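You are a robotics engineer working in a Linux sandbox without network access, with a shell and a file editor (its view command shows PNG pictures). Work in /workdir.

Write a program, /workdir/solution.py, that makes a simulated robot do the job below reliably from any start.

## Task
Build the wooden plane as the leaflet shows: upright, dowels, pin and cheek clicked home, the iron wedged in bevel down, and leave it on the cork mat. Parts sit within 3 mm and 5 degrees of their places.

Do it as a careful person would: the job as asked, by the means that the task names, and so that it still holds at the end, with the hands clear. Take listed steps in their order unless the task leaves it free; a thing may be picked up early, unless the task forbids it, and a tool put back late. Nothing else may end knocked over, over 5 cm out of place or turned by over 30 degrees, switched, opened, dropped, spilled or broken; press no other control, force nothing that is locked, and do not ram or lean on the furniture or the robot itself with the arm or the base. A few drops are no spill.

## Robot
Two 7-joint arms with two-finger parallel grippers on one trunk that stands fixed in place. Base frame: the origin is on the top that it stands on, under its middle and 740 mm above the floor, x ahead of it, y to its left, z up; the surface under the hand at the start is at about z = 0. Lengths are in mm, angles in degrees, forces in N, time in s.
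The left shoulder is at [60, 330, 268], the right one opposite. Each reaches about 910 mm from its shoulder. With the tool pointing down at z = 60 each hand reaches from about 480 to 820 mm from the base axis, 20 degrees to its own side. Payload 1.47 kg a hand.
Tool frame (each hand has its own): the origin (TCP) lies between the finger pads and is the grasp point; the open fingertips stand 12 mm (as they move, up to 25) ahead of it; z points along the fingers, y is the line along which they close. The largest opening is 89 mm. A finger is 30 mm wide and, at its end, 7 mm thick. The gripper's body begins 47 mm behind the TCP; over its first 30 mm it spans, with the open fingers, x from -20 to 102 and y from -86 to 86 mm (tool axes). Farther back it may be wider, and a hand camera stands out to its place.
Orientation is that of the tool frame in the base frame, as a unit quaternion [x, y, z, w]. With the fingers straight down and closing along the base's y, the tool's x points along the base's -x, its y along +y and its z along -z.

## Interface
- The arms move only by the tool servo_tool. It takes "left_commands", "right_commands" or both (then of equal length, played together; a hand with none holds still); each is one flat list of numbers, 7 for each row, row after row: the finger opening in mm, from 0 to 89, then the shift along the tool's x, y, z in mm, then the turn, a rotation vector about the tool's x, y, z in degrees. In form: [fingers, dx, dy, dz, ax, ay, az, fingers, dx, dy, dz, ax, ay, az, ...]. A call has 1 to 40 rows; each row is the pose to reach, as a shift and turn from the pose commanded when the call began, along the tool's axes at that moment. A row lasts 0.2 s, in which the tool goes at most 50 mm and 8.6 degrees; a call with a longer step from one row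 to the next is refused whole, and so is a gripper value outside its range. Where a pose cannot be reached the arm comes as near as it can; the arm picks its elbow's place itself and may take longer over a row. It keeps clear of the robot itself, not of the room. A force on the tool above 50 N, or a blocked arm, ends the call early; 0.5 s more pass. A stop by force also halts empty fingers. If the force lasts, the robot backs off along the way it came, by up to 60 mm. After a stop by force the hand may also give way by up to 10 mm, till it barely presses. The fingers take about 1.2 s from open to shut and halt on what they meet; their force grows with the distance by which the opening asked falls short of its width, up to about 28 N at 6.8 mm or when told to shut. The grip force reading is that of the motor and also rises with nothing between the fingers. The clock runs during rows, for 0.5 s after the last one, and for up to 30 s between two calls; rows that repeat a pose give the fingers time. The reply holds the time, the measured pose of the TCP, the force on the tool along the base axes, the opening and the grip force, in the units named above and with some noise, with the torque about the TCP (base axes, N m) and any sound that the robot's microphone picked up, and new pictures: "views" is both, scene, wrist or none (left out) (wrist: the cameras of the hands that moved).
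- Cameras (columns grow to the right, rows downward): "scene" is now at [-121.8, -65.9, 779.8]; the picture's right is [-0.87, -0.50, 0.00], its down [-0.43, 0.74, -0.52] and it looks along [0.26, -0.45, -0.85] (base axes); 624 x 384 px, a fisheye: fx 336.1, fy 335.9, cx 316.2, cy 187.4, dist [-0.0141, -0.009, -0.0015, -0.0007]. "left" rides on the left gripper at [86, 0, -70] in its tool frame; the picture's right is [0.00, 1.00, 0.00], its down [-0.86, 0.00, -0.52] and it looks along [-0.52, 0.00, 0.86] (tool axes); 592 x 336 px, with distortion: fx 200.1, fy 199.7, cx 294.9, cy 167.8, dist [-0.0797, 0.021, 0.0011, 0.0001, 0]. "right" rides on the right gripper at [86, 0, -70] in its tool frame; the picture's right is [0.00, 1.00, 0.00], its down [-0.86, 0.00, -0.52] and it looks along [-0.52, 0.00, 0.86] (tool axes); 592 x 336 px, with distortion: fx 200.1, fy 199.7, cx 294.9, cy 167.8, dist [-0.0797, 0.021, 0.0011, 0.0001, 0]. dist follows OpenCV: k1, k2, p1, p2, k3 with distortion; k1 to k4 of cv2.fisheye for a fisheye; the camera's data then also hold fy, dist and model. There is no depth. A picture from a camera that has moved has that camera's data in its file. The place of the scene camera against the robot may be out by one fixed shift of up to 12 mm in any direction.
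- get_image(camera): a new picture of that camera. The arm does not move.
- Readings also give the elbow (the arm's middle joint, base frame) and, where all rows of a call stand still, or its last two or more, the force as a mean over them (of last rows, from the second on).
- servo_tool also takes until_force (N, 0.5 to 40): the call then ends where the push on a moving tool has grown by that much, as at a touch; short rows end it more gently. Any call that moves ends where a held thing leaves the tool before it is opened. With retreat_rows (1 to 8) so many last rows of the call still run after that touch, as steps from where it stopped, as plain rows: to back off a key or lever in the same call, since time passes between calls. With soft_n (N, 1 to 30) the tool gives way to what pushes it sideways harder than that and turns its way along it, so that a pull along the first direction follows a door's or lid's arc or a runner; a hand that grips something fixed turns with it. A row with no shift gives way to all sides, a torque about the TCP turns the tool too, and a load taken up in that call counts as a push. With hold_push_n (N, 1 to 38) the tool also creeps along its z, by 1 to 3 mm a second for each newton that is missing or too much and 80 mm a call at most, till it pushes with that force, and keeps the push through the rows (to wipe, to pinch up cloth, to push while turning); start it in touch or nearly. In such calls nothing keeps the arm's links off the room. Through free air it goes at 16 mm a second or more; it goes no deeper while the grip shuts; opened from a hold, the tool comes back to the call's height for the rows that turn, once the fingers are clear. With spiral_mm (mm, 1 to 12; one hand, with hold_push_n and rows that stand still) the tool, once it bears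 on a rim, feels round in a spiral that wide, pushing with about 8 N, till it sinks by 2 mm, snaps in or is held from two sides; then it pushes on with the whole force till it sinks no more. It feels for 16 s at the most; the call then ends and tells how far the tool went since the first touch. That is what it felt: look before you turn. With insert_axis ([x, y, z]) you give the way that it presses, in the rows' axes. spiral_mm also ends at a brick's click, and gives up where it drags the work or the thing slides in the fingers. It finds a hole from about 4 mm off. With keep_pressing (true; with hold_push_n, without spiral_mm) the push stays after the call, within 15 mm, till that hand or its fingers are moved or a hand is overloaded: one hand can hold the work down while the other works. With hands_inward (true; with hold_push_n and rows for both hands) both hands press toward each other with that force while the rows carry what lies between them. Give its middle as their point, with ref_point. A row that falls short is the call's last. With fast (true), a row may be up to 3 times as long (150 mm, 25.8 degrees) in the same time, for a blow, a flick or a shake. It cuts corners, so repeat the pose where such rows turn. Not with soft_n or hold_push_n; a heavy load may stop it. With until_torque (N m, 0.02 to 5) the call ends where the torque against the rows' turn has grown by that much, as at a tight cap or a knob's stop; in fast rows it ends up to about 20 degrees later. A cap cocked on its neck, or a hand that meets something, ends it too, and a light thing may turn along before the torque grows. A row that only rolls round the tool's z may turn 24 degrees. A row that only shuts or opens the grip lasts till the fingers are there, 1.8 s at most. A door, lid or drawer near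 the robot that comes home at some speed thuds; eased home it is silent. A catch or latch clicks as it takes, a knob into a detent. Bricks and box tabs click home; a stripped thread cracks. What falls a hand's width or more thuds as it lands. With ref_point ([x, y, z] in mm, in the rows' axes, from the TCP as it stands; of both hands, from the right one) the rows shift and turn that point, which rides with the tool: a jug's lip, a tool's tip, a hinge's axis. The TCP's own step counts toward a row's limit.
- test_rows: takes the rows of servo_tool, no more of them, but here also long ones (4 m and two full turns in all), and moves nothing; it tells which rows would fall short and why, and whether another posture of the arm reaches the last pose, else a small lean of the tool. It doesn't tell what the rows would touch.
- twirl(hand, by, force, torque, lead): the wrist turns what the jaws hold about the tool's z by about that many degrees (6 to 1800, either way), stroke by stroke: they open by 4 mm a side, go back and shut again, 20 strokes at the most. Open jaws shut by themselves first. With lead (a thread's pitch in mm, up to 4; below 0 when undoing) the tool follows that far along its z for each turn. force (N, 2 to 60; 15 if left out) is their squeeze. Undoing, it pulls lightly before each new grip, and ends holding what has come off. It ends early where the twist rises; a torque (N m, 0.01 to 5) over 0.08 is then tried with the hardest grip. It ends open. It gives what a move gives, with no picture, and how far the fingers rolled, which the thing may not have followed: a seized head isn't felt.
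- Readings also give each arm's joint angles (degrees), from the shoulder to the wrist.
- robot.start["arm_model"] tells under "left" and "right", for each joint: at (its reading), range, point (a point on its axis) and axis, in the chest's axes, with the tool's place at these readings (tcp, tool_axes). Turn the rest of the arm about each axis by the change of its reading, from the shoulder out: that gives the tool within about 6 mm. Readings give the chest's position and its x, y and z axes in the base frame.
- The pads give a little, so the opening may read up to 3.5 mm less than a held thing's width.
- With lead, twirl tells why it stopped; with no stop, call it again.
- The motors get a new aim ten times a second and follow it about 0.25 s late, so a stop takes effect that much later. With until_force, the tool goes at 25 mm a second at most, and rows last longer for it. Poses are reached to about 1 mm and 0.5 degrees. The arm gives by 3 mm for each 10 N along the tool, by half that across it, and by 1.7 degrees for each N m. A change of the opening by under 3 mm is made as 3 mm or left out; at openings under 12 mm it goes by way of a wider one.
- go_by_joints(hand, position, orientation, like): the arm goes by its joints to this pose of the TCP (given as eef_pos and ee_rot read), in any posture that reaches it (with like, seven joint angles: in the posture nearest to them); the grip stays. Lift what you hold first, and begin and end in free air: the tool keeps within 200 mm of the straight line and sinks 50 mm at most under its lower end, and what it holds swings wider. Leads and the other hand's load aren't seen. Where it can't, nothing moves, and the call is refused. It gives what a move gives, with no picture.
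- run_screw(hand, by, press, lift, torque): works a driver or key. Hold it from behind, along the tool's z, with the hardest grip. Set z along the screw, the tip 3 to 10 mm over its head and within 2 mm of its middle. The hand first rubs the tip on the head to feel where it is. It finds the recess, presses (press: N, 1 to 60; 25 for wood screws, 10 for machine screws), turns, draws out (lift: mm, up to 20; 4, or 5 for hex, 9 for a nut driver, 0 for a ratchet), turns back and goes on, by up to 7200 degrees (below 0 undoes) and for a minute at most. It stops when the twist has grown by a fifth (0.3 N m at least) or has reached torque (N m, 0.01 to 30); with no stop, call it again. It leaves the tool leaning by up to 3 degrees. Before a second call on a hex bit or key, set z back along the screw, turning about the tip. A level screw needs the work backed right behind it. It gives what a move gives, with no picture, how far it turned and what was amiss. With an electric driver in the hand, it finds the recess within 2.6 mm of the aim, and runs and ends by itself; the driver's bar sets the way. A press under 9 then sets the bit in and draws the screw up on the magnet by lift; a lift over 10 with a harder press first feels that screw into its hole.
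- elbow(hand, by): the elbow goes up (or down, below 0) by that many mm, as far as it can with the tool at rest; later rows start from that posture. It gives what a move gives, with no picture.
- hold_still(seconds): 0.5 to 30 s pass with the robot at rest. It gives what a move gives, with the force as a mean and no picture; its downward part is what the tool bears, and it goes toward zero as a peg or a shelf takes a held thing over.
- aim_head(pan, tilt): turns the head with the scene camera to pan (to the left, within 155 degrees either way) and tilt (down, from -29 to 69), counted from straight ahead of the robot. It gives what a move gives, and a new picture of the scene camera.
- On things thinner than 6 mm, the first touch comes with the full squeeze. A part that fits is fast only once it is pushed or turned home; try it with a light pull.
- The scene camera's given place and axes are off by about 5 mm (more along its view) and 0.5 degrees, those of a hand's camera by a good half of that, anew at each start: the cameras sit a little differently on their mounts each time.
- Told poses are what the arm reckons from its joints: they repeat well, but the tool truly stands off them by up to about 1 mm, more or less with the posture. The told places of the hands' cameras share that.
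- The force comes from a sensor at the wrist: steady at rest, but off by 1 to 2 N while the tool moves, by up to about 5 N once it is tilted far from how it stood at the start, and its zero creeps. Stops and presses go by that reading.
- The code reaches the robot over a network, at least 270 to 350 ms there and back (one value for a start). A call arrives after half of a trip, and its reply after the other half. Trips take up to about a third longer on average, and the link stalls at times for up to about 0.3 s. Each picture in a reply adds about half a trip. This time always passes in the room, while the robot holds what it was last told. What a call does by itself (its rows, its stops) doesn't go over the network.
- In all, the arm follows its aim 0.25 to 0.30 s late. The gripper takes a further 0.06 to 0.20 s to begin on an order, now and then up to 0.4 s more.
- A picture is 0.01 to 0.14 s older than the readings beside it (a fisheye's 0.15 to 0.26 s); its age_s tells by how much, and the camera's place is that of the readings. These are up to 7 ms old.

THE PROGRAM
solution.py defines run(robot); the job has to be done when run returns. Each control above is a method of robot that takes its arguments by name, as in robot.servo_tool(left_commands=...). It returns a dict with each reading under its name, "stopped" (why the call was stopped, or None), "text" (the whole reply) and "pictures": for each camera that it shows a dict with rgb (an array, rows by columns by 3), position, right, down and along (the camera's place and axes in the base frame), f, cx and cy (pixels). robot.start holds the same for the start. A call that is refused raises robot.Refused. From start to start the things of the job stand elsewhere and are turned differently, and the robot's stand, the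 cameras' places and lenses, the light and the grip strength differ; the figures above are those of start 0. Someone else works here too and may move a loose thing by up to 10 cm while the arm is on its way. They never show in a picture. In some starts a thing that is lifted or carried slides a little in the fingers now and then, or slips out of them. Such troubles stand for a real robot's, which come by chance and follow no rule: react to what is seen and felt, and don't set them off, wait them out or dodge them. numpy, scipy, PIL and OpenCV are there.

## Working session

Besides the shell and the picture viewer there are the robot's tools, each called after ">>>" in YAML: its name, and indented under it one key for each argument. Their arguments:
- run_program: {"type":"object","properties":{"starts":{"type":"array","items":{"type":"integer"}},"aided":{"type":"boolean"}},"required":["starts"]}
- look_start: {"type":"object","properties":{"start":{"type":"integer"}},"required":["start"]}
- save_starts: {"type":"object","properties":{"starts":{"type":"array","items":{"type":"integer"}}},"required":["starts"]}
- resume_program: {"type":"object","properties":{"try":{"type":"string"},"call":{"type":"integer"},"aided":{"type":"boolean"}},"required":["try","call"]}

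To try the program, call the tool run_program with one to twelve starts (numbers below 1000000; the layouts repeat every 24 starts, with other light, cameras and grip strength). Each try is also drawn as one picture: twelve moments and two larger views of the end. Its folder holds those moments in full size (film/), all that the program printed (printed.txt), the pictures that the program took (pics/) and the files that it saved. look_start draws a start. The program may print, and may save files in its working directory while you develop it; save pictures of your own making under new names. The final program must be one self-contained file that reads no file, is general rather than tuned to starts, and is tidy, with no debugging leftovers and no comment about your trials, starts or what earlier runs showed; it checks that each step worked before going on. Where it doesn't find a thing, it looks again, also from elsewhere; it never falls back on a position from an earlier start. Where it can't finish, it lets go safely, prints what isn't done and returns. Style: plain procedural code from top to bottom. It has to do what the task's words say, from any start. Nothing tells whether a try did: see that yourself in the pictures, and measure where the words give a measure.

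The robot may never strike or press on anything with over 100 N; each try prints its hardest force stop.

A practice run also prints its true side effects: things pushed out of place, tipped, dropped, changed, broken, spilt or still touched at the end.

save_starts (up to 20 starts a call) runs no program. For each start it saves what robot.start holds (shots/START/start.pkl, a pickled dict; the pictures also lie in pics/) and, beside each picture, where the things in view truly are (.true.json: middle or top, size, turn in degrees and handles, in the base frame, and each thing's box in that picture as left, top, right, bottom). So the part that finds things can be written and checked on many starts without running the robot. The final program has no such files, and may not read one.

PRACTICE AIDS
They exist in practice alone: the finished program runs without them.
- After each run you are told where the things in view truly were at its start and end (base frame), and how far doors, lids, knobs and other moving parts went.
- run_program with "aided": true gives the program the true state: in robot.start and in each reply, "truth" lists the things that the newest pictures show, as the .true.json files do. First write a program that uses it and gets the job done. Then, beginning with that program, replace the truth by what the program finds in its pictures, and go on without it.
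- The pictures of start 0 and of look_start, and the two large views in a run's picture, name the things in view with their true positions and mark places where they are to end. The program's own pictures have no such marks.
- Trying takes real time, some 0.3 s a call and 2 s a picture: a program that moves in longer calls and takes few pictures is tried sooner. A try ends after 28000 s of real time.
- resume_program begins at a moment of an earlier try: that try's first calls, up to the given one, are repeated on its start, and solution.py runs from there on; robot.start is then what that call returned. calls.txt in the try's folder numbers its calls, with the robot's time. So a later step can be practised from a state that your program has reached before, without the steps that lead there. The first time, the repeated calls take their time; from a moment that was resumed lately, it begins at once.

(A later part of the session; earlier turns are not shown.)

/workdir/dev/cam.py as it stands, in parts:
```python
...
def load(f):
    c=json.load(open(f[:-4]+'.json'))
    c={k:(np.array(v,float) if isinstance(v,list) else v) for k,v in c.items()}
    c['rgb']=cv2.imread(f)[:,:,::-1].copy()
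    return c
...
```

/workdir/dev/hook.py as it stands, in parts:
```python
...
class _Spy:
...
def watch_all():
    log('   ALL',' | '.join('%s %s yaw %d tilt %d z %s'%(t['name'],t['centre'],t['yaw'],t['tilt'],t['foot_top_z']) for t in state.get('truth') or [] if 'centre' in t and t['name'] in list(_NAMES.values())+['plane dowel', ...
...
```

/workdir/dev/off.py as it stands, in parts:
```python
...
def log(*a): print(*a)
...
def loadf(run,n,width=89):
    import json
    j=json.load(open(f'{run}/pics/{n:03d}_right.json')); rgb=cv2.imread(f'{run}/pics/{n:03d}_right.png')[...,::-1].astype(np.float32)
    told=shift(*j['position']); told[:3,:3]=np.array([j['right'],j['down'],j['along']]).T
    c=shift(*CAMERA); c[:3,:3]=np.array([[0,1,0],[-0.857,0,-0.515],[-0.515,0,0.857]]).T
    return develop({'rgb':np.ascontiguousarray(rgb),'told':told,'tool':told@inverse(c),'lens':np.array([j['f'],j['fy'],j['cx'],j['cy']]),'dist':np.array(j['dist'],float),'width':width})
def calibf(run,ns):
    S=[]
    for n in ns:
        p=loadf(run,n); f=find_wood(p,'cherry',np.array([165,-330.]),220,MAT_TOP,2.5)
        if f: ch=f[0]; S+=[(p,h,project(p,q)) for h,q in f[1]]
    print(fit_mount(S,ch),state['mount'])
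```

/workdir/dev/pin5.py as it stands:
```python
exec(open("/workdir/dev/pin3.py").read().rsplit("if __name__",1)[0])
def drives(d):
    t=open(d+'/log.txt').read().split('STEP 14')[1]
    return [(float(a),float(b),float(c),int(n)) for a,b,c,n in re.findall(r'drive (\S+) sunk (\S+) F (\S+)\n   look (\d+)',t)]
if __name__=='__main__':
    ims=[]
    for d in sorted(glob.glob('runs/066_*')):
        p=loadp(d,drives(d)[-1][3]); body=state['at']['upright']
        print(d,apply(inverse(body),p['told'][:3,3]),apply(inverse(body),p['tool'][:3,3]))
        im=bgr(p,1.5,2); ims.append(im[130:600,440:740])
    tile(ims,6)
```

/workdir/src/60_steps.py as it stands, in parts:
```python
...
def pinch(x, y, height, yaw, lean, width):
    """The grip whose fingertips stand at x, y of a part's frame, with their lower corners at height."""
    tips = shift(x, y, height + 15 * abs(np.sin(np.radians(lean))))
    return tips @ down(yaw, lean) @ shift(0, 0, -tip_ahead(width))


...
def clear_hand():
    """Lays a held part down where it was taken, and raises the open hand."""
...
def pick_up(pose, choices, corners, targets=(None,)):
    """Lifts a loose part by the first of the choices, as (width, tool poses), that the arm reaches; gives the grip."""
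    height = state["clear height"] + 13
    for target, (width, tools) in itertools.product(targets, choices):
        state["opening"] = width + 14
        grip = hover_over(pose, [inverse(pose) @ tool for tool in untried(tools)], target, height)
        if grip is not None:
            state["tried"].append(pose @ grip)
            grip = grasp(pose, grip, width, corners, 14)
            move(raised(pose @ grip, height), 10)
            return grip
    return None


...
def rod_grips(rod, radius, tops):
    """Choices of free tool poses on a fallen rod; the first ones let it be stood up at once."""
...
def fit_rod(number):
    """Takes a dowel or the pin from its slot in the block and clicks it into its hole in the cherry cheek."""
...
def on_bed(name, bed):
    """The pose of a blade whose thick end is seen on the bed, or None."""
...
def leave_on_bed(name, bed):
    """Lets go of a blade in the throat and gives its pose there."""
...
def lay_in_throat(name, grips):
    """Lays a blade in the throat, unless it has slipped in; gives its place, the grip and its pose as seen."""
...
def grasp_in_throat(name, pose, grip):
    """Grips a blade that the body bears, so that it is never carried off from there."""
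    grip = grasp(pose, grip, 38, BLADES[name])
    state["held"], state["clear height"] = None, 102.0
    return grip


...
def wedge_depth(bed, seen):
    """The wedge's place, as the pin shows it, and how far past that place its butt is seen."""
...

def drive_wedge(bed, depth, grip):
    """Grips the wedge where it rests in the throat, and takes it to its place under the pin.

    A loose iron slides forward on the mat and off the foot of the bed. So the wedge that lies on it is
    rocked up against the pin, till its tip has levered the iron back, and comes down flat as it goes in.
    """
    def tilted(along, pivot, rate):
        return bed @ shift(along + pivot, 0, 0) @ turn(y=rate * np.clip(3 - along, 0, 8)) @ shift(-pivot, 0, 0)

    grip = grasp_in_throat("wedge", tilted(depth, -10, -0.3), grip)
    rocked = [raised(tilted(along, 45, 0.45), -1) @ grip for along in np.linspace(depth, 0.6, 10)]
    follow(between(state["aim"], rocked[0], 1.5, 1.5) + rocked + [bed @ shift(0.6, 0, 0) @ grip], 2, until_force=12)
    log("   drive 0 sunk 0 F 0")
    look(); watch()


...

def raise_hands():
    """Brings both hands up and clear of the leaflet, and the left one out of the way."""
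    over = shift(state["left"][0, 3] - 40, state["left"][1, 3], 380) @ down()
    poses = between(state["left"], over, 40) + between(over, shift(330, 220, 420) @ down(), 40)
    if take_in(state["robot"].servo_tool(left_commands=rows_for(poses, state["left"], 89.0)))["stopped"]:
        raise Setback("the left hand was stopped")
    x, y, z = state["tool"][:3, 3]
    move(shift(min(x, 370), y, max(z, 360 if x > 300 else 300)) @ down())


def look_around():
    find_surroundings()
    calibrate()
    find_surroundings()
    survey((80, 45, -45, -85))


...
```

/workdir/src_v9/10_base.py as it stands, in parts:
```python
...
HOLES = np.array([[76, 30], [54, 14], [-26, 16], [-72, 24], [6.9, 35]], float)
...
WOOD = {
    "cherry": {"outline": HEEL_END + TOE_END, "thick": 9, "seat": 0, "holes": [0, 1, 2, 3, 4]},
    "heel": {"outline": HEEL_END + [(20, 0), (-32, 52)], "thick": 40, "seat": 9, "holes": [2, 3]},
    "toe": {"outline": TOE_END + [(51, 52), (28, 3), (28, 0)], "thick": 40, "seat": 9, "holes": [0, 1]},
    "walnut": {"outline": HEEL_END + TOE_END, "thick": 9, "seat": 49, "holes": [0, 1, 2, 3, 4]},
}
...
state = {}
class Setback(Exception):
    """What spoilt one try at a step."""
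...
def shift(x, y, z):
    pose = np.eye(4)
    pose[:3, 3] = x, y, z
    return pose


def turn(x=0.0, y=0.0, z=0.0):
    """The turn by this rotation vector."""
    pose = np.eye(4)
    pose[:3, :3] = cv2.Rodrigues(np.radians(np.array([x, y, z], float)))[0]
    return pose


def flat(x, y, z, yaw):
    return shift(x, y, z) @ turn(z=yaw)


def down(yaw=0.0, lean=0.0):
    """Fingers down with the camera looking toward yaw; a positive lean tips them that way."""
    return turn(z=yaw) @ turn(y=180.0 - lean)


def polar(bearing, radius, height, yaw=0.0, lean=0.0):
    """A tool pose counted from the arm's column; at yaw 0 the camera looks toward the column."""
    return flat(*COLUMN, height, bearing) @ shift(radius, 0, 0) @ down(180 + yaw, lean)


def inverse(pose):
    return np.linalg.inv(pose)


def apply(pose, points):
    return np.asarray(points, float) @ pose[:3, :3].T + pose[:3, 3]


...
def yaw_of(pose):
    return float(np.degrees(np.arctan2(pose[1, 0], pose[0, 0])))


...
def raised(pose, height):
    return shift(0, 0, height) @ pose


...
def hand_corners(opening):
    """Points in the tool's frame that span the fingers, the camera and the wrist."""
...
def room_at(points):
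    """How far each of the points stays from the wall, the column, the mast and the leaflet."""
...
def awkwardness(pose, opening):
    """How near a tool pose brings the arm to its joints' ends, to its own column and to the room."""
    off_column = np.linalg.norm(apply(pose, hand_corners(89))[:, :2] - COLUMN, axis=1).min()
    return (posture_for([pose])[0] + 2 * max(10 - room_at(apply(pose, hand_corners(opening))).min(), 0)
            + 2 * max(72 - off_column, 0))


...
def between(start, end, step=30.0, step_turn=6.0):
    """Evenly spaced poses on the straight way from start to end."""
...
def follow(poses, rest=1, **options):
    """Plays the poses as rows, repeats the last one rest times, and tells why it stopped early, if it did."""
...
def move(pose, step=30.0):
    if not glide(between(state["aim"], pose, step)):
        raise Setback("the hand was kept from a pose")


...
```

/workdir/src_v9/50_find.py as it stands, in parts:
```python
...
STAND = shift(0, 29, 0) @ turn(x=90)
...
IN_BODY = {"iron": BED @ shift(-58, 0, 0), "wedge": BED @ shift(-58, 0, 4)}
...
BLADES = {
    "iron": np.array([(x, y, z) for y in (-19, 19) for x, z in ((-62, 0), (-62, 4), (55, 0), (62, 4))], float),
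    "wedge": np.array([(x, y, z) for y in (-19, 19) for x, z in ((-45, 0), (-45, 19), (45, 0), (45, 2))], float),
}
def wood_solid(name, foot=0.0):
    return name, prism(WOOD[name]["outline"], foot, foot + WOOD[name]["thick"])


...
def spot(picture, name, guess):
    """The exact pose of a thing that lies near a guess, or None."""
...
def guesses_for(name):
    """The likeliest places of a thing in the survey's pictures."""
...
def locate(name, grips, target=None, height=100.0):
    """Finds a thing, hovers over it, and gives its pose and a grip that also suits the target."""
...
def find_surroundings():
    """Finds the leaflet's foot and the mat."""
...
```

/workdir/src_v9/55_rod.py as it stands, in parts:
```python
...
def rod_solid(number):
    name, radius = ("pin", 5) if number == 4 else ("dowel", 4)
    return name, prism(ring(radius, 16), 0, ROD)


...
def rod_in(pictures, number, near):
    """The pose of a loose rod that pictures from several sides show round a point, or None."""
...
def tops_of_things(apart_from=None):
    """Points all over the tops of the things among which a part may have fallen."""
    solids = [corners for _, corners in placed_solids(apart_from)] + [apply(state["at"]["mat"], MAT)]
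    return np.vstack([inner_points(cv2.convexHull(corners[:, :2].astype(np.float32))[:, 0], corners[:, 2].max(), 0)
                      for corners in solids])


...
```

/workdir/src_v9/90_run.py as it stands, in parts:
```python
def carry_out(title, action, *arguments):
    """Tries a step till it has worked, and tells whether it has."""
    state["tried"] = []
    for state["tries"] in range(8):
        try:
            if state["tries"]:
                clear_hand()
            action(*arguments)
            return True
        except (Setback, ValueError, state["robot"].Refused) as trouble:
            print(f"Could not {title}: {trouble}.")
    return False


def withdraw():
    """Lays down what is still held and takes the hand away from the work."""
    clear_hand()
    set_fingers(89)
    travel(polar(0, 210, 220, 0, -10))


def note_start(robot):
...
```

View /tmp/m2.png

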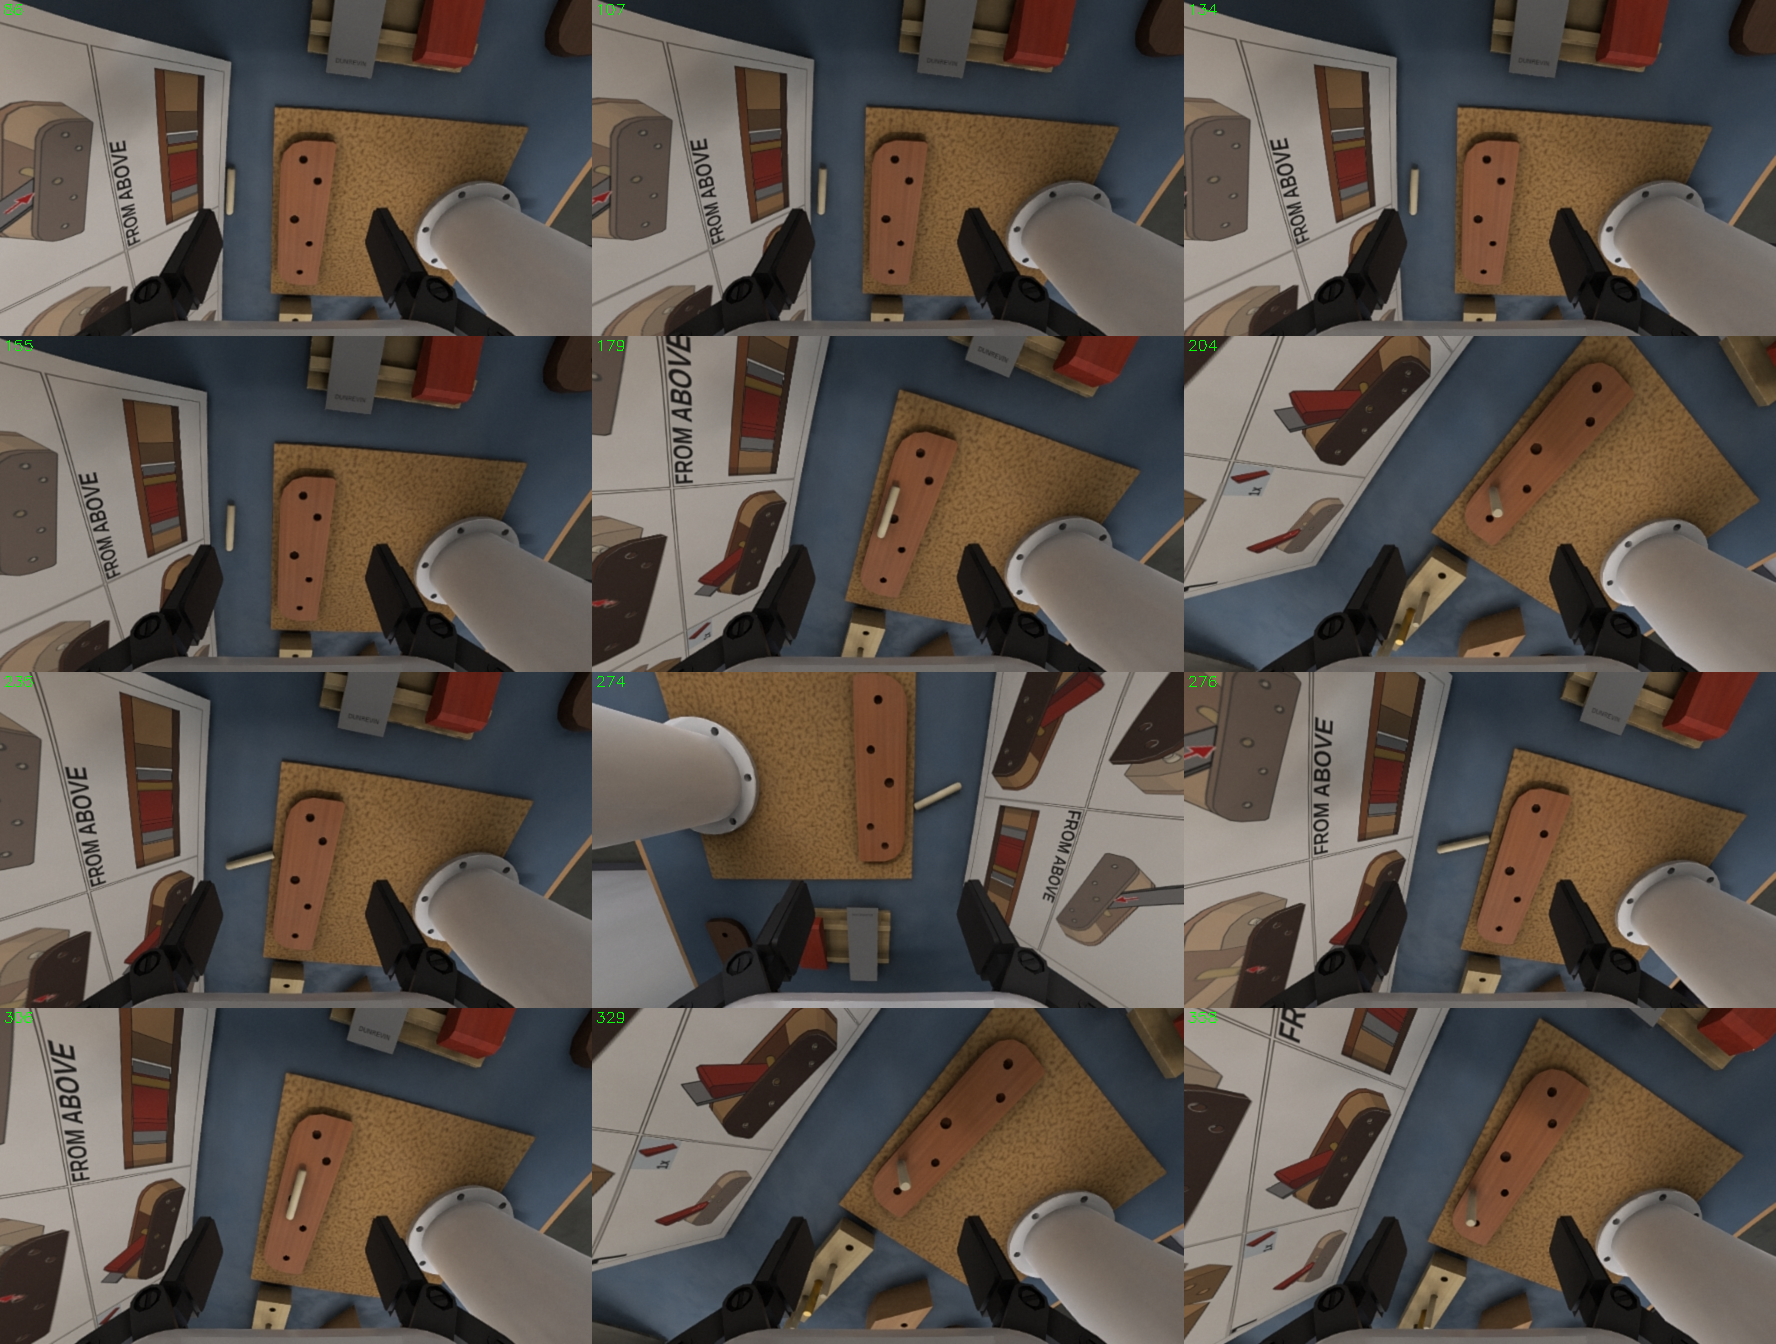

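```bash
cd /workdir && cat dev/resm.sh dev/build.sh; ls dev; grep -n "def hover_over" -A32 src/50_find.py; grep -n "def locate" -A40 src/50_find.py; sed -n 1,60p runs/076_start262/calls.txt | tr '\n' ';'
```

```text
#!/bin/bash
# resm.sh "NNN:start ..." tag LAST [extra python]
cd /workdir
python - "$@" <<'P'
import pickle,sys,zlib,base64,re
runs,tag,last=sys.argv[1:4]
B=[]
for r in runs.split():
    n,s=r.split(':'); d=pickle.load(open('runs/%s_start%s/state_%s.pkl'%(n,s,tag),'rb'))
    t=int(re.findall(r' t(\d+) \[',open('runs/%s_start%s/log.txt'%(n,s)).read().split('== dump '+tag)[0])[-1])
    B.append((t,base64.b64encode(zlib.compress(pickle.dumps(d))).decode()))
    print('resume try %s_start%s call %d'%(n,s,d['k']),'t',t)
open('/tmp/x2.py','w').write('LAST=%s\nBLOBS=%r\n_run=run\ndef run(robot):\n    global BLOB\n    t,BLOB=min(BLOBS,key=lambda b:abs(b[0]-robot.start["time"]))\n    assert abs(t-robot.start["time"])<3,robot.start["time"]\n    _run(robot)\n'%(last,B)+'\n'.join(sys.argv[4:])+'\n')
P
dev/build.sh - /tmp/x2.py
#!/bin/bash
# build.sh [state.pkl] [extra.py]
cd /workdir
cat src/[0-9]*.py dev/hook.py > solution.py
if [ -n "$1" ] && [ "$1" != "-" ]; then python -c "import zlib,base64;print('BLOB='+repr(base64.b64encode(zlib.compress(open('$1','rb').read())).decode()))" >> solution.py; fi
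if [ -n "$2" ]; then cat $2 >> solution.py; fi
python -c "import ast;ast.parse(open('/workdir/solution.py').read())"
bodyerr.py
bodyfit.py
build.sh
cam.py
dv.py
est.py
est2.py
ev.py
ev.sh
fdir.py
feeds.py
final.sh
hook.py
inject.py
irons.py
kin.py
leaf.py
leaf2.py
leaf3.py
leaf4.py
leaf5.py
lg.py
lib0.py
mont.py
off.py
pin2.py
pin3.py
pin4.py
pin5.py
pin6.py
pin7.py
pinv.py
play.py
pm.py
res.sh
resm.sh
rods.py
shares.py
slides.py
sum.py
sweep.py
upr.py
wedges.py
wsh.py
122:def hover_over(pose, grips, target, height):
123-    """Brings the hand over the easiest grip that the arm reaches, and gives that grip, or None."""
124-    places = [pose] if target is None else [pose, target]
125-    costs = grip_costs(grips, places, 68) if len(grips) != 1 else np.zeros(1)
126-    costs = costs + [30 * behind_mast(pose @ grip, height) for grip in grips]
127-    log("   costs", np.array(costs))
128-    for rank in np.argsort(costs)[:16]:
129-        grip, hover = grips[rank], raised(pose @ grips[rank], height)
130-        if (costs[rank] < 150 and room_at(apply(hover, hand_corners(state["opening"]))).min() > 3
131-                and all(reach_of(place @ grip) != "not at all" for place in places) and travel(hover, pose @ grip)):
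132-            return grip
133-    return None
134-
135-
136-def search(name, grips, target, height):
137-    """Looks for a thing and hovers over it; gives its pose and a grip that also suits the target, or None."""
138-    state["opening"] = state["opening"] if state["held"] else 89
139-    guesses = places_of(name)
140-    for bearings in ((80, 45, 0, -45, -85), (-100, -65, -25, 25, 65), None):
141-        for guess in guesses:
142-            for _ in range(4):
143-                grip = hover_over(guess, grips, target, height)
144-                pose = None if grip is None else spot(look(), name, guess)
145-                if pose is None:
146-                    break
147-                log("   found", name, pose[:3, 3], "%.2f" % yaw_of(pose), truth_of(name, pose))
148-                distance, angle = apart(pose, guess)
149-                guess = state["at"][name] = laid(name, pose)
150-                if distance < 12 and angle < 8 and abs(guess[2, 3] - pose[2, 3]) < 0.1:
151-                    return pose, grip
152-        if bearings:
153-            survey(bearings)
154-            guesses = guesses_for(name)
178:def locate(name, grips, target=None, height=100.0):
179-    """Finds a thing, hovers over it, and gives its pose and a grip that also suits the target."""
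180-    found = search(name, grips, target, height)
181-    if found is None and name in WOOD and drag(name):
182-        found = search(name, grips, target, height)
183-    if found is None:
184-        raise Setback(f"the {name} was not found within reach")
185-    return found
186-
187-
188-def find_surroundings():
189-    """Finds the leaflet's foot and the mat."""
190-    board = [(x, y + back, z) for x in (-LEAFLET_HALF, LEAFLET_HALF) for back in (0, 2)
191-             for y, z in ((0, 0), (LEAFLET_DEPTH, LEAFLET_HEIGHT))]
192-    for bearing in (0, 20, -20):
193-        travel(polar(bearing, 205, 270, 0, -15))
194-        picture = look()
195-        feet = places_for(picture, "leaflet", rectangle(LEAFLET_HALF, 5), 0, COLUMN + [320, 0], 180, 1)
196-        mats = places_for(picture, "cork", rectangle(125, 125), MAT_TOP, COLUMN + [105, 0], 120, 1)
197-        if feet and mats:
198-            foot, mat = feet[0][1], mats[0][1]
199-            foot = foot @ turn(z=0 if foot[0, 1] > 0 else 180) @ shift(0, -5, 0)
200-            state["at"]["leaflet"] = fit_outline([picture], [("leaflet", np.array(board))], foot)[0]
201-            mat = mat @ turn(z=-90 * round(yaw_of(mat) / 90))
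202-            state["at"]["mat"] = fit_outline([picture], [("cork", MAT)], mat)[0]
203-            return
204-    raise Setback("the leaflet and the mat were not found")
205-
206-
207-def calibrate():
208-    """Finds how the camera sits on its mount, from views of the cherry cheek's holes from five sides."""
209-    for _ in range(3):
210-        sightings, views, cheek = [], 0, None
211-        for x, y, z, yaw, lean in ((205, 0, 230, 180, 0), (200, -20, 110, -90, 0), (200, 70, 200, -90, 25),
212-                                   (200, -70, 200, 90, 25), (200, 20, 110, 90, 0)):
213-            travel(shift(COLUMN[0] + x, COLUMN[1] + y, z) @ down(yaw, lean))
214-            picture = look()
215-            found = find_wood(picture, "cherry", state["at"]["mat"][:2, 3], 220, MAT_TOP, 2.5)
216-            if found:
217-                cheek, views = found[0], views + 1
218-                sightings += [(picture, hole, project(picture, point)) for hole, point in found[1]]
1 3.9 s servo_tool;2 5.6 s servo_tool;3 11.7 s servo_tool;4 12.1 s get_image;5 15.0 s servo_tool;6 15.3 s get_image;7 21.8 s servo_tool;8 22.1 s get_image;9 25.3 s servo_tool;10 25.7 s get_image;11 32.2 s servo_tool;12 32.5 s get_image;13 35.8 s servo_tool;14 36.1 s get_image;15 42.8 s servo_tool;16 43.1 s get_image;17 50.0 s servo_tool;18 50.4 s get_image;19 53.5 s servo_tool;20 53.9 s get_image;21 60.3 s servo_tool;22 60.7 s get_image;23 64.7 s servo_tool;24 65.0 s get_image;25 66.7 s test_rows;26 67.1 s test_rows;27 72.9 s servo_tool;28 73.4 s test_rows;29 73.8 s get_image;30 76.0 s servo_tool;31 81.1 s servo_tool;32 83.1 s servo_tool;33 84.8 s servo_tool;34 87.3 s servo_tool;35 89.9 s servo_tool;36 91.4 s servo_tool;37 93.3 s servo_tool;38 95.8 s servo_tool;39 96.9 s test_rows;40 97.2 s test_rows;41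 105.8 s servo_tool;42 106.2 s test_rows;43 106.5 s get_image;44 107.5 s test_rows;45 114.7 s servo_tool;46 115.2 s test_rows;47 115.5 s get_image;48 117.9 s servo_tool;49 123.0 s servo_tool;50 125.1 s servo_tool;51 127.8 s servo_tool;52 128.2 s test_rows;53 133.8 s servo_tool;54 135.2 s servo_tool;55 137.1 s servo_tool;56 138.7 s servo_tool;57 139.0 s test_rows;58 145.2 s servo_tool;59 145.5 s test_rows;60 146.0 s get_image;
```

```bash
cd /workdir && cat dev/hook.py; sed -n 1,121p src/50_find.py; sed -n 155,177p src/50_find.py
```

```text
# ---- development only
import pickle as _pk, os as _os, builtins as _bi
np.set_printoptions(precision=2,suppress=True,linewidth=200)
def log(*a):
    with open('log.txt','a') as f: _bi.print(*a,file=f)
_look=look
def look():
    import sys
    p=_look()
    state['n']=state.get('n',0)+1
    q={k:v for k,v in p.items() if k not in('tint','clear')}; q['blue']=state['blue']; q['rgb']=p['rgb'].astype(np.uint8); q['mount']=state['mount'].copy(); q['truth']=state.get('truth')
    f=sys._getframe(1); q['tag']=f.f_code.co_name+'<'+f.f_back.f_code.co_name
    q['known']={k:v for k,v in state.get('at',{}).items()}; q['held']=state['held']; q['in block']=set(state['in block']); q['step']=state.get('step'); q['built']=list(state.get('built',[]))
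    _pk.dump(q,open('p%03d.pkl'%state['n'],'wb'))
    p['n']=state['n']
    log('   look',state['n'],q['tag'])
    return p
class _Spy:
    def __init__(s,r,k=0): s._r=r; s.start=r.start; s.Refused=r.Refused; s.k=k
    def __getattr__(s,name):
        fn=getattr(s._r,name)
        def call(**kw):
            import sys
            f=sys._getframe(1); names=[]
            while f and len(names)<5 and f.f_code.co_name!='run':
                if f.f_code.co_name not in('follow','glide','<genexpr>','<listcomp>'): names.append(f.f_code.co_name)
                f=f.f_back
            s.k+=1
            try: r=fn(**kw)
            except Exception as e:
                log(s.k,name,'REFUSED',e); raise
            if r.get('truth'): state['truth']=r['truth']
            if 'right_eef_pos' in r:
                extra={k:v for k,v in r.items() if not k.startswith(('left','right','chest','head','stopped')) and k not in('text','time','stopped','truth','pictures')}
                st=(r['stopped'] or '').replace('(right hand)','')
                st='TOUCH' if 'as much as was asked' in st else st[:200]
                log(s.k,'<'.join(names[:3]),{k:round(float(v)) if isinstance(v,float) else v for k,v in kw.items() if k not in('right_commands','left_commands','position','orientation','like','hand')} or '','t%.0f'%r['time'],r['right_eef_pos'],'F',r['right_wrist_force'],'w',r['right_width'],'q',' '.join('%d'%v for v in r['right_joint angles']),st,extra or '')
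            elif name=='test_rows' and 'fall short' in r['text']: log(s.k,'test',r['text'][:300].replace('\n',' '))
            return r
        return call
def dump(tag):
    d={k:v for k,v in state.items() if k not in('robot','reply','truth')}; d['k']=state['robot'].k
    d['survey']=[{**p,'rgb':p['rgb'].astype(np.uint8),'tint':None,'clear':None} for p in d.get('survey',[])]
    _pk.dump(d,open('state_%s.pkl'%tag,'wb')); log('== dump',tag,'after call',state['robot'].k)
def restore(robot,blob):
    import base64,zlib
    state.update(_pk.loads(zlib.decompress(base64.b64decode(blob)))); state['robot']=_Spy(robot,state['k'])
    state['survey']=[develop({**p,'rgb':p['rgb'].astype(np.float32)}) for p in state['survey']]
    state.setdefault('sites',{})
    aim=state['aim']; take_in(robot.start); state['aim']=aim
_NAMES={'cherry':'cherry plane cheek','body':'cherry plane cheek','upright':'cherry plane cheek','heel':'heel block','toe':'toe block','walnut':'walnut plane cheek','block':'dowel block','iron':'thick plane iron','wedge':'plane wedge'}
def truth_of(name,pose):
    for t in state.get('truth') or []:
        if t['name']==_NAMES[name]:
            m=np.array([0,24.5,0]) if name=='upright' else middle_of(shape_of(name)[1])
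            return 'ERR %s %.1f'%((apply(pose,m)-t['centre'])[:2],wrap(yaw_of(pose)-t['yaw']))
    return ''
def watch():
    out=[]
    for t in state.get('truth') or []:
        if 'centre' in t and t['name'] in list(_NAMES.values())+['plane dowel','brass cross pin'] and np.linalg.norm(np.array(t['centre'])-state['tool'][:3,3])<75:
            out.append('%s %s rel %s yaw %d tilt %d z %s'%(t['name'],t['centre'],np.array(t['centre'])-state['tool'][:3,3],t['yaw'],t['tilt'],t['foot_top_z']))
    log('   WATCH',' | '.join(out))
def watch_all():
    log('   ALL',' | '.join('%s %s yaw %d tilt %d z %s'%(t['name'],t['centre'],t['yaw'],t['tilt'],t['foot_top_z']) for t in state.get('truth') or [] if 'centre' in t and t['name'] in list(_NAMES.values())+['plane dowel','brass cross pin'] and np.linalg.norm(np.array(t['centre'])[:2]-state['tool'][:2,3])<130))
def run(robot):
    import traceback
    first=-1
    if 'BLOB' in globals(): restore(robot,BLOB); first=state['step']+1
    else: note_start(_Spy(robot))
    try:
        for k in range(first,min(len(STEPS)-1,globals().get('LAST',99)+1)):
            state['step']=k; state['tried']=[]; title,action,*args=STEPS[k+1]; log('==== STEP',k,title)
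            t0=globals().get('FIRST_TRY',0) if k==first else 0
            for state['tries'] in range(t0,t0+globals().get('TRIES',8)):
                try:
                    if state['tries']: clear_hand()
                    action(*args); break
                except (Setback,robot.Refused) as e:
                    log('==== SETBACK',e); look(); watch_all(); dump('set%02d_%d'%(k,state['tries']))
            else: raise Setback('gave up')
            if k>=0: dump('%02d'%k)
        log('==== DONE'); withdraw(); look()
    except Exception:
        log('==== FAILED',traceback.format_exc()); look()


# ---------------------------------------------------------------- finding things

STAND = shift(0, 29, 0) @ turn(x=90)
BED = shift(20, 0, 0) @ turn(y=45)
IN_BODY = {"iron": BED @ shift(-58, 0, 0), "wedge": BED @ shift(-58, 0, 4)}
MAT = prism(rectangle(128, 123), 0, MAT_TOP)
HALF_REST = [prism(rectangle(45, 35), -16, -12)] + [prism(rectangle(5, 35), -12, 0) + [x, 0, 0] for x in (-26, 26)]
BLADES = {
    "iron": np.array([(x, y, z) for y in (-19, 19) for x, z in ((-62, 0), (-62, 4), (55, 0), (62, 4))], float),
    "wedge": np.array([(x, y, z) for y in (-19, 19) for x, z in ((-45, 0), (-45, 19), (45, 0), (45, 2))], float),
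}


def wood_solid(name, foot=0.0):
    return name, prism(WOOD[name]["outline"], foot, foot + WOOD[name]["thick"])


def shape_of(name):
    """A thing's solids, and the outline that it shows from above with that outline's height."""
    if name in WOOD:
        return [wood_solid(name)], WOOD[name]["outline"], WOOD[name]["thick"]
    if name == "block":
        return [(name, prism(rectangle(82, 22), 0, 24))], rectangle(82, 22), 24
    if name in BLADES:
        return [(name, BLADES[name])], rectangle(BLADES[name][:, 0].max(), 19), BLADES[name][:, 2].mean() * 2
    if name == "upright":
        return [(tint, apply(STAND, corners)) for tint, corners in state["built"]], rectangle(95, 29), 40
    top = max(corners[:, 2].max() for tint, corners in state["built"] if tint in WOOD)
    return state["built"], WOOD["cherry"]["outline"], (9 + top) / 2


def laid(name, pose):
    """A pose brought to the height of what the thing lies on there: the blades' rest, the mat or the table."""
    middle = apply(inverse(state["at"]["mat"]) @ pose, middle_of(shape_of(name)[1]))
    foot = REST_TOP if pose[2, 3] > REST_TOP - 1 else MAT_TOP if np.abs(middle[:2]).max() < 125 else 0.0
    return raised(pose, foot - pose[2, 3])


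def stamp_darkness(picture, pose):
    """How dark a line lies across the iron near its end at -x, where the butt bears the maker's name on top."""
    lines = sample(picture["rgb"], project(picture, plane_grid(pose @ shift(-51.5, 0, 4), 7, 13, 0.5))).mean((0, 2))
    return float(np.max(np.minimum(lines[:-16], lines[16:]) - lines[8:-8]) / (np.median(lines) + 1))


def on_holes(picture, pose, holes):
    """A pose shifted so that its empty holes, as points in its frame, lie on those that are seen."""
    places = [pose @ shift(*hole) for hole in holes]
    misses = [seen - place[:3, 3] for place in places if (seen := hole_centre(picture, place, 4.5)) is not None]
    log("   hole misses", np.array(misses)[:, :2].ravel() if misses else None)
    return shift(*np.median(misses, 0)) @ pose if misses else pose


def spot(picture, name, guess):
    """The exact pose of a thing that lies near a guess, or None."""
    solids, outline, top = shape_of(name)
    near = apply(guess, middle_of(outline))
    if state["held"]:
        picture = masked(picture, apply(picture["tool"], state["held"]["corners"]))
    if name in WOOD:
        found = find_wood(picture, name, near, 130, guess[2, 3])
        return found and found[0]
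    starts = [guess] + [laid(name, raised(pose, foot)) for foot in ((REST_TOP, 0) if name in BLADES else [guess[2, 3]])
                        for _, pose in places_for(picture, name, outline, foot + top, near, 120)]
    shapes = [solids]
    # Edges in shade lose their tint, so that only the top face shows.
    if name == "block":
        shapes.append([(name, prism(outline, top - 0.5, top))])
    if name == "body" and "heel" in dict(solids):
        shapes = [[("cherry", prism(outline, 8.5, 9))] + solids[1:]]
    pose, fitting = best_fit(fit_outline([picture], shape, start) for shape in shapes for start in starts)
    log("   spot", name, pose[:3, 3], "%.2f share %.2f" % (yaw_of(pose), fitting))
    if fitting < {"iron": 0.6, "wedge": 0.6, "upright": 0.27}.get(name, 0.35):
        return None
    other_way = pose @ turn(z=180)
    if name == "iron":
        pose = max((pose, fit_outline([picture], solids, other_way)[0]), key=lambda way: stamp_darkness(picture, way))
        return pose if stamp_darkness(picture, pose) > 0.025 else None
    if name == "block":
        empty = [(slot, 0, 24) for number, slot in enumerate(SLOTS) if number not in state["in block"]]
        return on_holes(picture, other_way if apart(pose, guess)[1] > 90 else pose, empty)
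    if name == "body":
        return on_holes(picture, pose, [(*hole, 9) for hole in HOLES[len(solids) - 1:]])
    return pose


def survey(bearings):
    """Takes pictures of the table from points round the arm's column."""
    state["survey"] = []
    for bearing in bearings:
        travel(polar(bearing, 250 if abs(bearing) > 30 else 210, 240, 0, -10))
        state["survey"].append(look())


def guesses_for(name):
    """The likeliest places of a thing in the survey's pictures."""
    _, outline, top = shape_of(name)
    places, guesses, foot = [], [], REST_TOP if name in BLADES else MAT_TOP / 2
    for picture in state["survey"]:
        places += places_for(picture, name, outline, foot + top, picture["tool"][:2, 3], 220)
    for _, pose in sorted(places, key=lambda place: -place[0]):
        middle = apply(pose, [middle_of(outline)])
        is_new = all(np.linalg.norm(middle - apply(other, middle_of(outline))) > 40 for other in guesses)
        if is_new and room_at(middle)[0] > 15 and np.linalg.norm(middle[0, :2] - COLUMN) < 480:
            guesses.append(laid(name, raised(pose, foot)))
    return guesses[:3]


def places_of(name):
    """Where a thing was last seen, or else its likeliest places."""
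    return [state["at"][name]] if name in state["at"] else guesses_for(name)


def behind_mast(tool, height):
    """Whether the mast hides the place of a grip from the camera that hovers over it."""
    low, high = MAST[0]
    around = np.c_[tool[:2, 3] + ring(30, 8), np.full(8, tool[2, 3])]
    return hidden(around, apply(raised(tool, height), CAMERA), np.array(list(itertools.product(*zip(low, high))))).any()


    return None


def drag(name):
    """Draws a wooden part that cannot be gripped where it lies toward easy reach, under the shut fingertips."""
    points = inner_points(WOOD[name]["outline"], WOOD[name]["thick"], 16)
    found = search(name, [pinch(*point, yaw, lean, 0) for point in points[[len(points) // 2, 0, -1]]
                          for lean in (0, -25, 25) for yaw in range(0, 360, 45)], None, 90)
    if found:
        tool = found[0] @ found[1]
        x, y = tool[:2, 3] - COLUMN
        bearing = np.clip(np.degrees(np.arctan2(y, x)), -90, 65)
        pull = (polar(bearing, 180 + 0.9 * abs(bearing), tool[2, 3]) - tool)[:3, 3]
        pull *= min(1.0, 70 / np.linalg.norm(pull))
        set_fingers(0)
        move(raised(tool, 15))
        if feel(raised(tool, -8), 6, 1):
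            follow([state["aim"]] * 8 + between(state["aim"], shift(*pull) @ state["aim"], 4), hold_push_n=7)
        move(raised(state["tool"], 90))
        state["at"][name] = shift(*pull) @ found[0]
    return bool(found)
```

```bash
cd /workdir && ls runs/076_start254/pics | grep right.png | head -30 | tr '\n' ' '; cat > /tmp/a.py <<'E'
exec(open('/workdir/dev/off.py').read())
run='runs/076_start254'
import os
ns=sorted(int(f[:3]) for f in os.listdir(run+'/pics') if f.endswith('right.png'))
loadf(run,ns[1])
calibf(run,ns[2:7])
def watch(): pass
state['built']=[wood_solid('cherry')]+[(rod_solid(n)[0],apply(shift(*HOLES[n],3),rod_solid(n)[1])) for n in range(5)]+[wood_solid(n,WOOD[n]['seat']) for n in('heel','toe','walnut')]
state['built'].append(("iron", apply(inverse(STAND) @ IN_BODY["iron"], BLADES["iron"])))
state['at']['mat']=flat(165,-330,0,0)
up=spot(loadf(run,374),'upright',flat(252,-335,4,-90)); print(up[:3,3],yaw_of(up))
bed=up@IN_BODY['wedge']
for n in [397,407,416,426,435,457,466,476,485,507,517,526,535,557]:
    look=lambda: loadf(run,n-1,54)
    seen=on_bed('wedge',bed)
    look=lambda: loadf(run,n,54)
    bed,depth=wedge_depth(bed,seen)
E
python /tmp/a.py | grep -v CHECK
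```

```text
000_right.png 005_right.png 007_right.png 010_right.png 012_right.png 015_right.png 017_right.png 020_right.png 023_right.png 025_right.png 028_right.png 030_right.png 037_right.png 055_right.png 060_right.png 070_right.png 075_right.png 089_right.png 099_right.png 103_right.png 118_right.png 127_right.png 132_right.png 149_right.png 158_right.png 162_right.png 182_right.png 191_right.png 195_right.png 210_right.png 0.16016990694077557 [-0.32 -1.4  -3.57  0.08  0.1   0.01]
   spot upright [ 250.01 -329.24    4.  ] -89.42 share 0.55
[ 250.01 -329.24    4.  ] -89.42152446924257
   DEPTH -3.2 slid -1.4
   DEPTH 0.9 slid 2.5
   DEPTH 1.3 slid 0.1
   DEPTH 1.6 slid 0.8
   DEPTH 1.7 slid 0.7
   DEPTH 1.7 slid -0.1
   DEPTH 1.0 slid 1.2
   DEPTH 1.4 slid 0.4
   DEPTH 2.0 slid 0.3
   DEPTH 1.0 slid 0.6
   DEPTH 1.3 slid 0.5
   DEPTH 1.2 slid 0.3
   DEPTH 1.1 slid 0.7
   DEPTH 0.6 slid 0.7
```

```bash
cd /workdir && cat dev/dv.py; python dev/dv.py 075; python dev/dv.py 077
```

```text
exec(open("/workdir/dev/pin5.py").read().rsplit("if __name__",1)[0])
src=open('/workdir/dev/pin6.py').read(); exec(src[src.index('def tr('):src.index('if __name__==')])
def st(p):
    T={x['name']:x for x in p['truth']}; t=tr(p)
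    return 'w%.1f/%d i%.1f/%d b%.1f'%(t[0]+3.4,T['plane wedge']['tilt'],t[1],T.get('thick plane iron',{'tilt':0})['tilt'],t[2])
for d in sorted(sum((glob.glob('runs/%s*'%a) for a in sys.argv[1:]),[])):
    t=open(d+'/log.txt').read().split('STEP 14')[-1]; o=[]
    for m in re.finditer(r'F \[([^\]]*)\].*\n   drive (\S+) sunk.*\n   look (\d+)|look (\d+) wedge_depth.*\n   DEPTH (\S+) slid (\S+)|(SETBACK.*)',t):
        f,a,n,n2,dep,slid,sb=m.groups()
        if sb: o.append(sb)
        elif f: f=np.array(eval(f)); o.append('%s: F%d/%d %s'%(a,round((f[1]+f[2])*.707),round((f[2]-f[1])*.707),st(loadp(d,int(n))))) 
        else: o.append('[SEEN %s slid %s: %s]'%(dep,slid,st(loadp(d,int(n2)))))
    print(d[5:],' | '.join(o),'| END',st(loadp(d,int(sorted(glob.glob(d+'/p[0-9]*.pkl'))[-1][-7:-4]))))
075_start240 [SEEN -3.4 slid -0.5: w-2.1/49 i2.0/44 b0.0] | 0: F1/4 w1.8/50 i1.6/44 b0.0 | [SEEN 0.2 slid 1.9: w1.8/50 i1.6/44 b0.0] | END w1.8/50 i1.6/44 b0.0
075_start241 [SEEN -3.8 slid -0.6: w-2.4/49 i3.0/43 b0.0] | 0: F0/5 w1.1/50 i1.6/44 b0.0 | [SEEN -0.5 slid 2.0: w1.1/50 i1.6/44 b0.0] | END w1.1/50 i1.6/44 b0.0
075_start242 [SEEN -4.0 slid -1.4: w-2.4/49 i3.0/43 b0.0] | 0: F1/2 w0.4/50 i0.9/44 b0.0 | [SEEN -0.3 slid 2.0: w0.4/50 i0.9/44 b0.0] | END w0.4/50 i0.9/44 b0.0
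075_start243 [SEEN -3.4 slid -0.9: w-2.1/49 i3.4/43 b0.0] | 0: F0/4 w0.0/50 i0.6/45 b0.0 | [SEEN 0.0 slid 2.0: w0.4/50 i0.9/44 b0.0] | END w0.4/50 i0.9/44 b0.0
075_start244 [SEEN -4.0 slid -0.7: w-2.1/49 i2.7/43 b0.0] | 0: F-1/2 w1.5/50 i1.3/44 b0.0 | [SEEN -0.1 slid 2.0: w1.5/50 i1.3/44 b0.0] | END w1.5/50 i1.3/44 b0.0
075_start245 [SEEN -3.9 slid -1.2: w-2.4/49 i3.0/43 b0.0] | 0: F-1/2 w0.4/50 i0.9/44 b0.0 | [SEEN -0.5 slid 2.2: w0.4/50 i0.9/44 b0.0] | END w0.4/50 i0.9/44 b0.0
075_start246 [SEEN -4.9 slid -0.9: w-3.1/49 i3.0/43 b0.0] | 0: F0/3 w0.4/49 i1.6/44 b0.0 | [SEEN -0.2 slid 0.8: w0.4/50 i0.9/44 b0.0] | END w0.4/50 i0.9/44 b0.0
075_start247 [SEEN -3.7 slid -1.1: w-2.4/49 i3.0/43 b0.0] | 0: F0/3 w0.0/50 i1.3/44 b0.0 | [SEEN -0.4 slid 2.0: w0.0/50 i1.3/44 b0.0] | END w0.0/50 i1.3/44 b0.0
075_start248 [SEEN -4.0 slid -1.0: w-2.8/49 i2.7/43 b0.0] | 0: F-1/1 w0.0/50 i1.3/44 b0.0 | [SEEN -0.3 slid 1.7: w0.0/50 i1.3/44 b0.0] | END w0.0/50 i1.3/44 b0.0
075_start249 [SEEN -4.6 slid -0.9: w-3.1/49 i3.0/43 b0.0] | 0: F0/3 w0.4/50 i1.6/44 b0.0 | [SEEN -0.2 slid 2.1: w0.4/50 i1.6/44 b0.0] | END w0.4/50 i1.6/44 b0.0
075_start250 [SEEN -5.0 slid -1.6: w-3.5/49 i2.7/43 b0.0] | 0: F0/1 w0.7/50 i1.3/44 b0.0 | [SEEN -0.7 slid 1.7: w0.4/50 i1.6/44 b0.0] | END w0.4/50 i1.6/44 b0.0
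075_start251 [SEEN -3.9 slid -0.8: w-2.8/49 i2.7/43 b0.0] | 0: F0/3 w0.7/50 i1.3/44 b0.0 | [SEEN -0.2 slid 2.1: w0.7/50 i1.3/44 b0.0] | END w0.7/50 i1.3/44 b0.0
077_start254 [SEEN -3.8 slid -1.3: w-2.4/49 i1.6/43 b0.0] | [SEEN 0.2 slid 1.8: w0.7/50 i1.3/44 b0.0] | END w0.7/50 i1.3/44 b0.0
077_start262 [SEEN -4.3 slid -0.5: w-2.1/49 i2.7/43 b0.0] | [SEEN 0.4 slid 2.3: w1.8/50 i0.9/44 b0.0] | END w1.8/50 i0.9/44 b0.0
```

```bash
cd /workdir && python - <<'E'
p='src/60_steps.py'; s=open(p).read()
old=s[s.index('def drive_wedge'):s.index('def raise_hands')]
new='''def drive_wedge(bed, depth, goal, grip):
    """Grips the wedge where it rests in the throat, and takes it from this depth to the goal.

    A loose iron slides forward on the mat and off the foot of the bed. So the wedge that lies on it is
    rocked up against the pin, till its tip has levered the iron back, and comes down flat as it goes in.
    """
    def tilted(along, pivot, rate):
        return bed @ shift(along + pivot, 0, 0) @ turn(y=rate * np.clip(3 - along, 0, 8)) @ shift(-pivot, 0, 0)

    grip = grasp_in_throat("wedge", tilted(depth, -10, -0.3), grip)
    rocked = [raised(tilted(along, 45, 0.45), -1) @ grip for along in np.linspace(depth, goal, 10)]
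    follow(between(state["aim"], rocked[0], 1.5, 1.5) + rocked + [bed @ shift(goal, 0, 0) @ grip], 2, until_force=12)
    log("   drive %.1f sunk 0 F 0" % goal)
    look(); watch()


def fit_wedge():
    """Sets the wedge between the iron and the pin, as deep as the leaflet shows it."""
    grips = [pinch(-30, 0, 1, yaw, lean, 38) for yaw, lean in ((180, -15), (0, 0), (0, -15), (0, 10))]
    bed, grip, seen = lay_in_throat("wedge", grips)
    bed, depth = wedge_depth(bed, seen)
    goal = 0.6
    for _ in range(4):
        drive_wedge(bed, depth, goal, grip)
        bed, depth = wedge_depth(bed, leave_on_bed("wedge", bed))
        if abs(depth) < 0.9:
            return
        goal = np.clip(goal - 0.7 * depth, -1.2, 2)
    raise Setback("it does not stay in its place")


'''
s=s.replace(old,new)
old='''    """Lifts a loose part by the first of the choices, as (width, tool poses), that the arm reaches; gives the grip."""
    height = state["clear height"] + 13
    for target, (width, tools) in itertools.product(targets, choices):
'''
new='''    """Lifts a loose part by the first of the choices, as (width, tool poses), that the arm reaches; gives the grip.

    Tool poses that keep the hand off the leaflet and the mast come before all others.
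    """
    height = state["clear height"] + 13
    roomy = [(width, [tool for tool in tools if room_at(apply(tool, hand_corners(width + 14))).min() > -6])
             for width, tools in choices]
    for target, (width, tools) in itertools.product(targets, roomy + choices):
'''
assert old in s
s=s.replace(old,new)
open(p,'w').write(s)
p='src/90_run.py'; s=open(p).read(); s=s.replace('in range(8):','in range(12):'); open(p,'w').write(s)
E
cat > /tmp/a.py <<'E'
exec(open('/workdir/dev/off.py').read())
run='runs/076_start262'
import os
ns=sorted(int(f[:3]) for f in os.listdir(run+'/pics') if f.endswith('right.png'))
loadf(run,ns[1]); calibf(run,ns[2:7])
pic=loadf(run,ns[7])
def travel(*a): return True
look=lambda: pic
find_surroundings(); print(state['at']['leaflet'][:3,3],yaw_of(state['at']['leaflet']))
state.update(sites={},built=[wood_solid('cherry')],survey=[loadf(run,n) for n in ns[8:12]],tried=[]); state['in block']={1,2,3,4}
state['at']['body']=spot(loadf(run,83),'body',state['at']['mat']@flat(68,0,4,-90))
state['at']['block']=guesses_for('block')[0]
rod=rod_in([loadf(run,n) for n in (86,88,91)],0,np.array([340,-340.,0])); print(room_at(apply(rod,[[0,0,0],[0,0,55]])))
for w,tools in rod_grips(rod,4,tops_of_things()):
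    print(w,[(round(room_at(apply(t,hand_corners(w+14))).min(),1),round(awkwardness(t,68))) for t in tools])
E
python /tmp/a.py | grep -v "spot\|hole m"
```

```text
0.11455207887462089 [ 0.43 -3.04 -2.87  0.    0.21  0.23]
[ 355.6  -281.17    0.  ] -95.60379133343656
      rod [ 341.4  -363.21    4.77] [-0.1  -0.99  0.03] 0.96
[7.49 8.22]
8 []
8 [(np.float64(-21.1), 108), (np.float64(-21.1), 108), (np.float64(-20.9), 108), (np.float64(-20.9), 108), (np.float64(-21.3), 109), (np.float64(-21.3), 109), (np.float64(-21.0), 108), (np.float64(-21.1), 108), (np.float64(-20.8), 108), (np.float64(-20.9), 108), (np.float64(-21.2), 109), (np.float64(-21.3), 109), (np.float64(-21.1), 108), (np.float64(-21.0), 108), (np.float64(-20.9), 108), (np.float64(-20.8), 108), (np.float64(-21.3), 109), (np.float64(-21.2), 109), (np.float64(-23.0), 112), (np.float64(-22.9), 112), (np.float64(-22.8), 112), (np.float64(-22.7), 111), (np.float64(-23.2), 113), (np.float64(-23.1), 112), (np.float64(-22.9), 112), (np.float64(-23.0), 112), (np.float64(-22.7), 112), (np.float64(-22.8), 112), (np.float64(-23.1), 113), (np.float64(-23.2), 113), (np.float64(-26.2), 119), (np.float64(-26.5), 119), (np.float64(-26.0), 118), (np.float64(-26.3), 119), (np.float64(-26.4), 119), (np.float64(-26.7), 120)]
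55.0 [(np.float64(-11.0), 46), (np.float64(-71.2), 162), (np.float64(-21.0), 68), (np.float64(-61.2), 142), (np.float64(-1.0), 25), (np.float64(-81.2), 182), (np.float64(-15.8), 63), (np.float64(-92.9), 206), (np.float64(-16.3), 62), (np.float64(-39.6), 110), (np.float64(-61.0), 145), (np.float64(-10.3), 68)]
```

```bash
cd /workdir && python - <<'E'
import pickle
m=pickle.load(open('shots/22/start.pkl','rb'))['arm_model']
open('/tmp/x3.py','w').write('MODEL=%r\n'%m+'''
def run(robot):
    import traceback
    robot.start["arm_model"]=MODEL
    note_start(_Spy(robot,60)); let_go=polar(0,200,80)
    try:
        state['tries']=0; state['tried']=[]
        move(raised(state['tool'],100)); look_around()
        state['at']['body']=locate('cherry',[shift(0,26,3)@down(90,0)],height=100)[0]
        state['in block'].discard(0); state['let go']=let_go
        for state['tries'] in range(1,6):
            try:
                clear_hand(); fit_rod(0); break
            except (Setback,robot.Refused) as e:
                log('==== SETBACK',e); look(); watch_all()
        log('==== DONE'); withdraw(); look()
    except Exception:
        log('==== FAILED',traceback.format_exc()); look()
''')
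E
dev/build.sh - /tmp/x3.py
```

```text
(no output)
```

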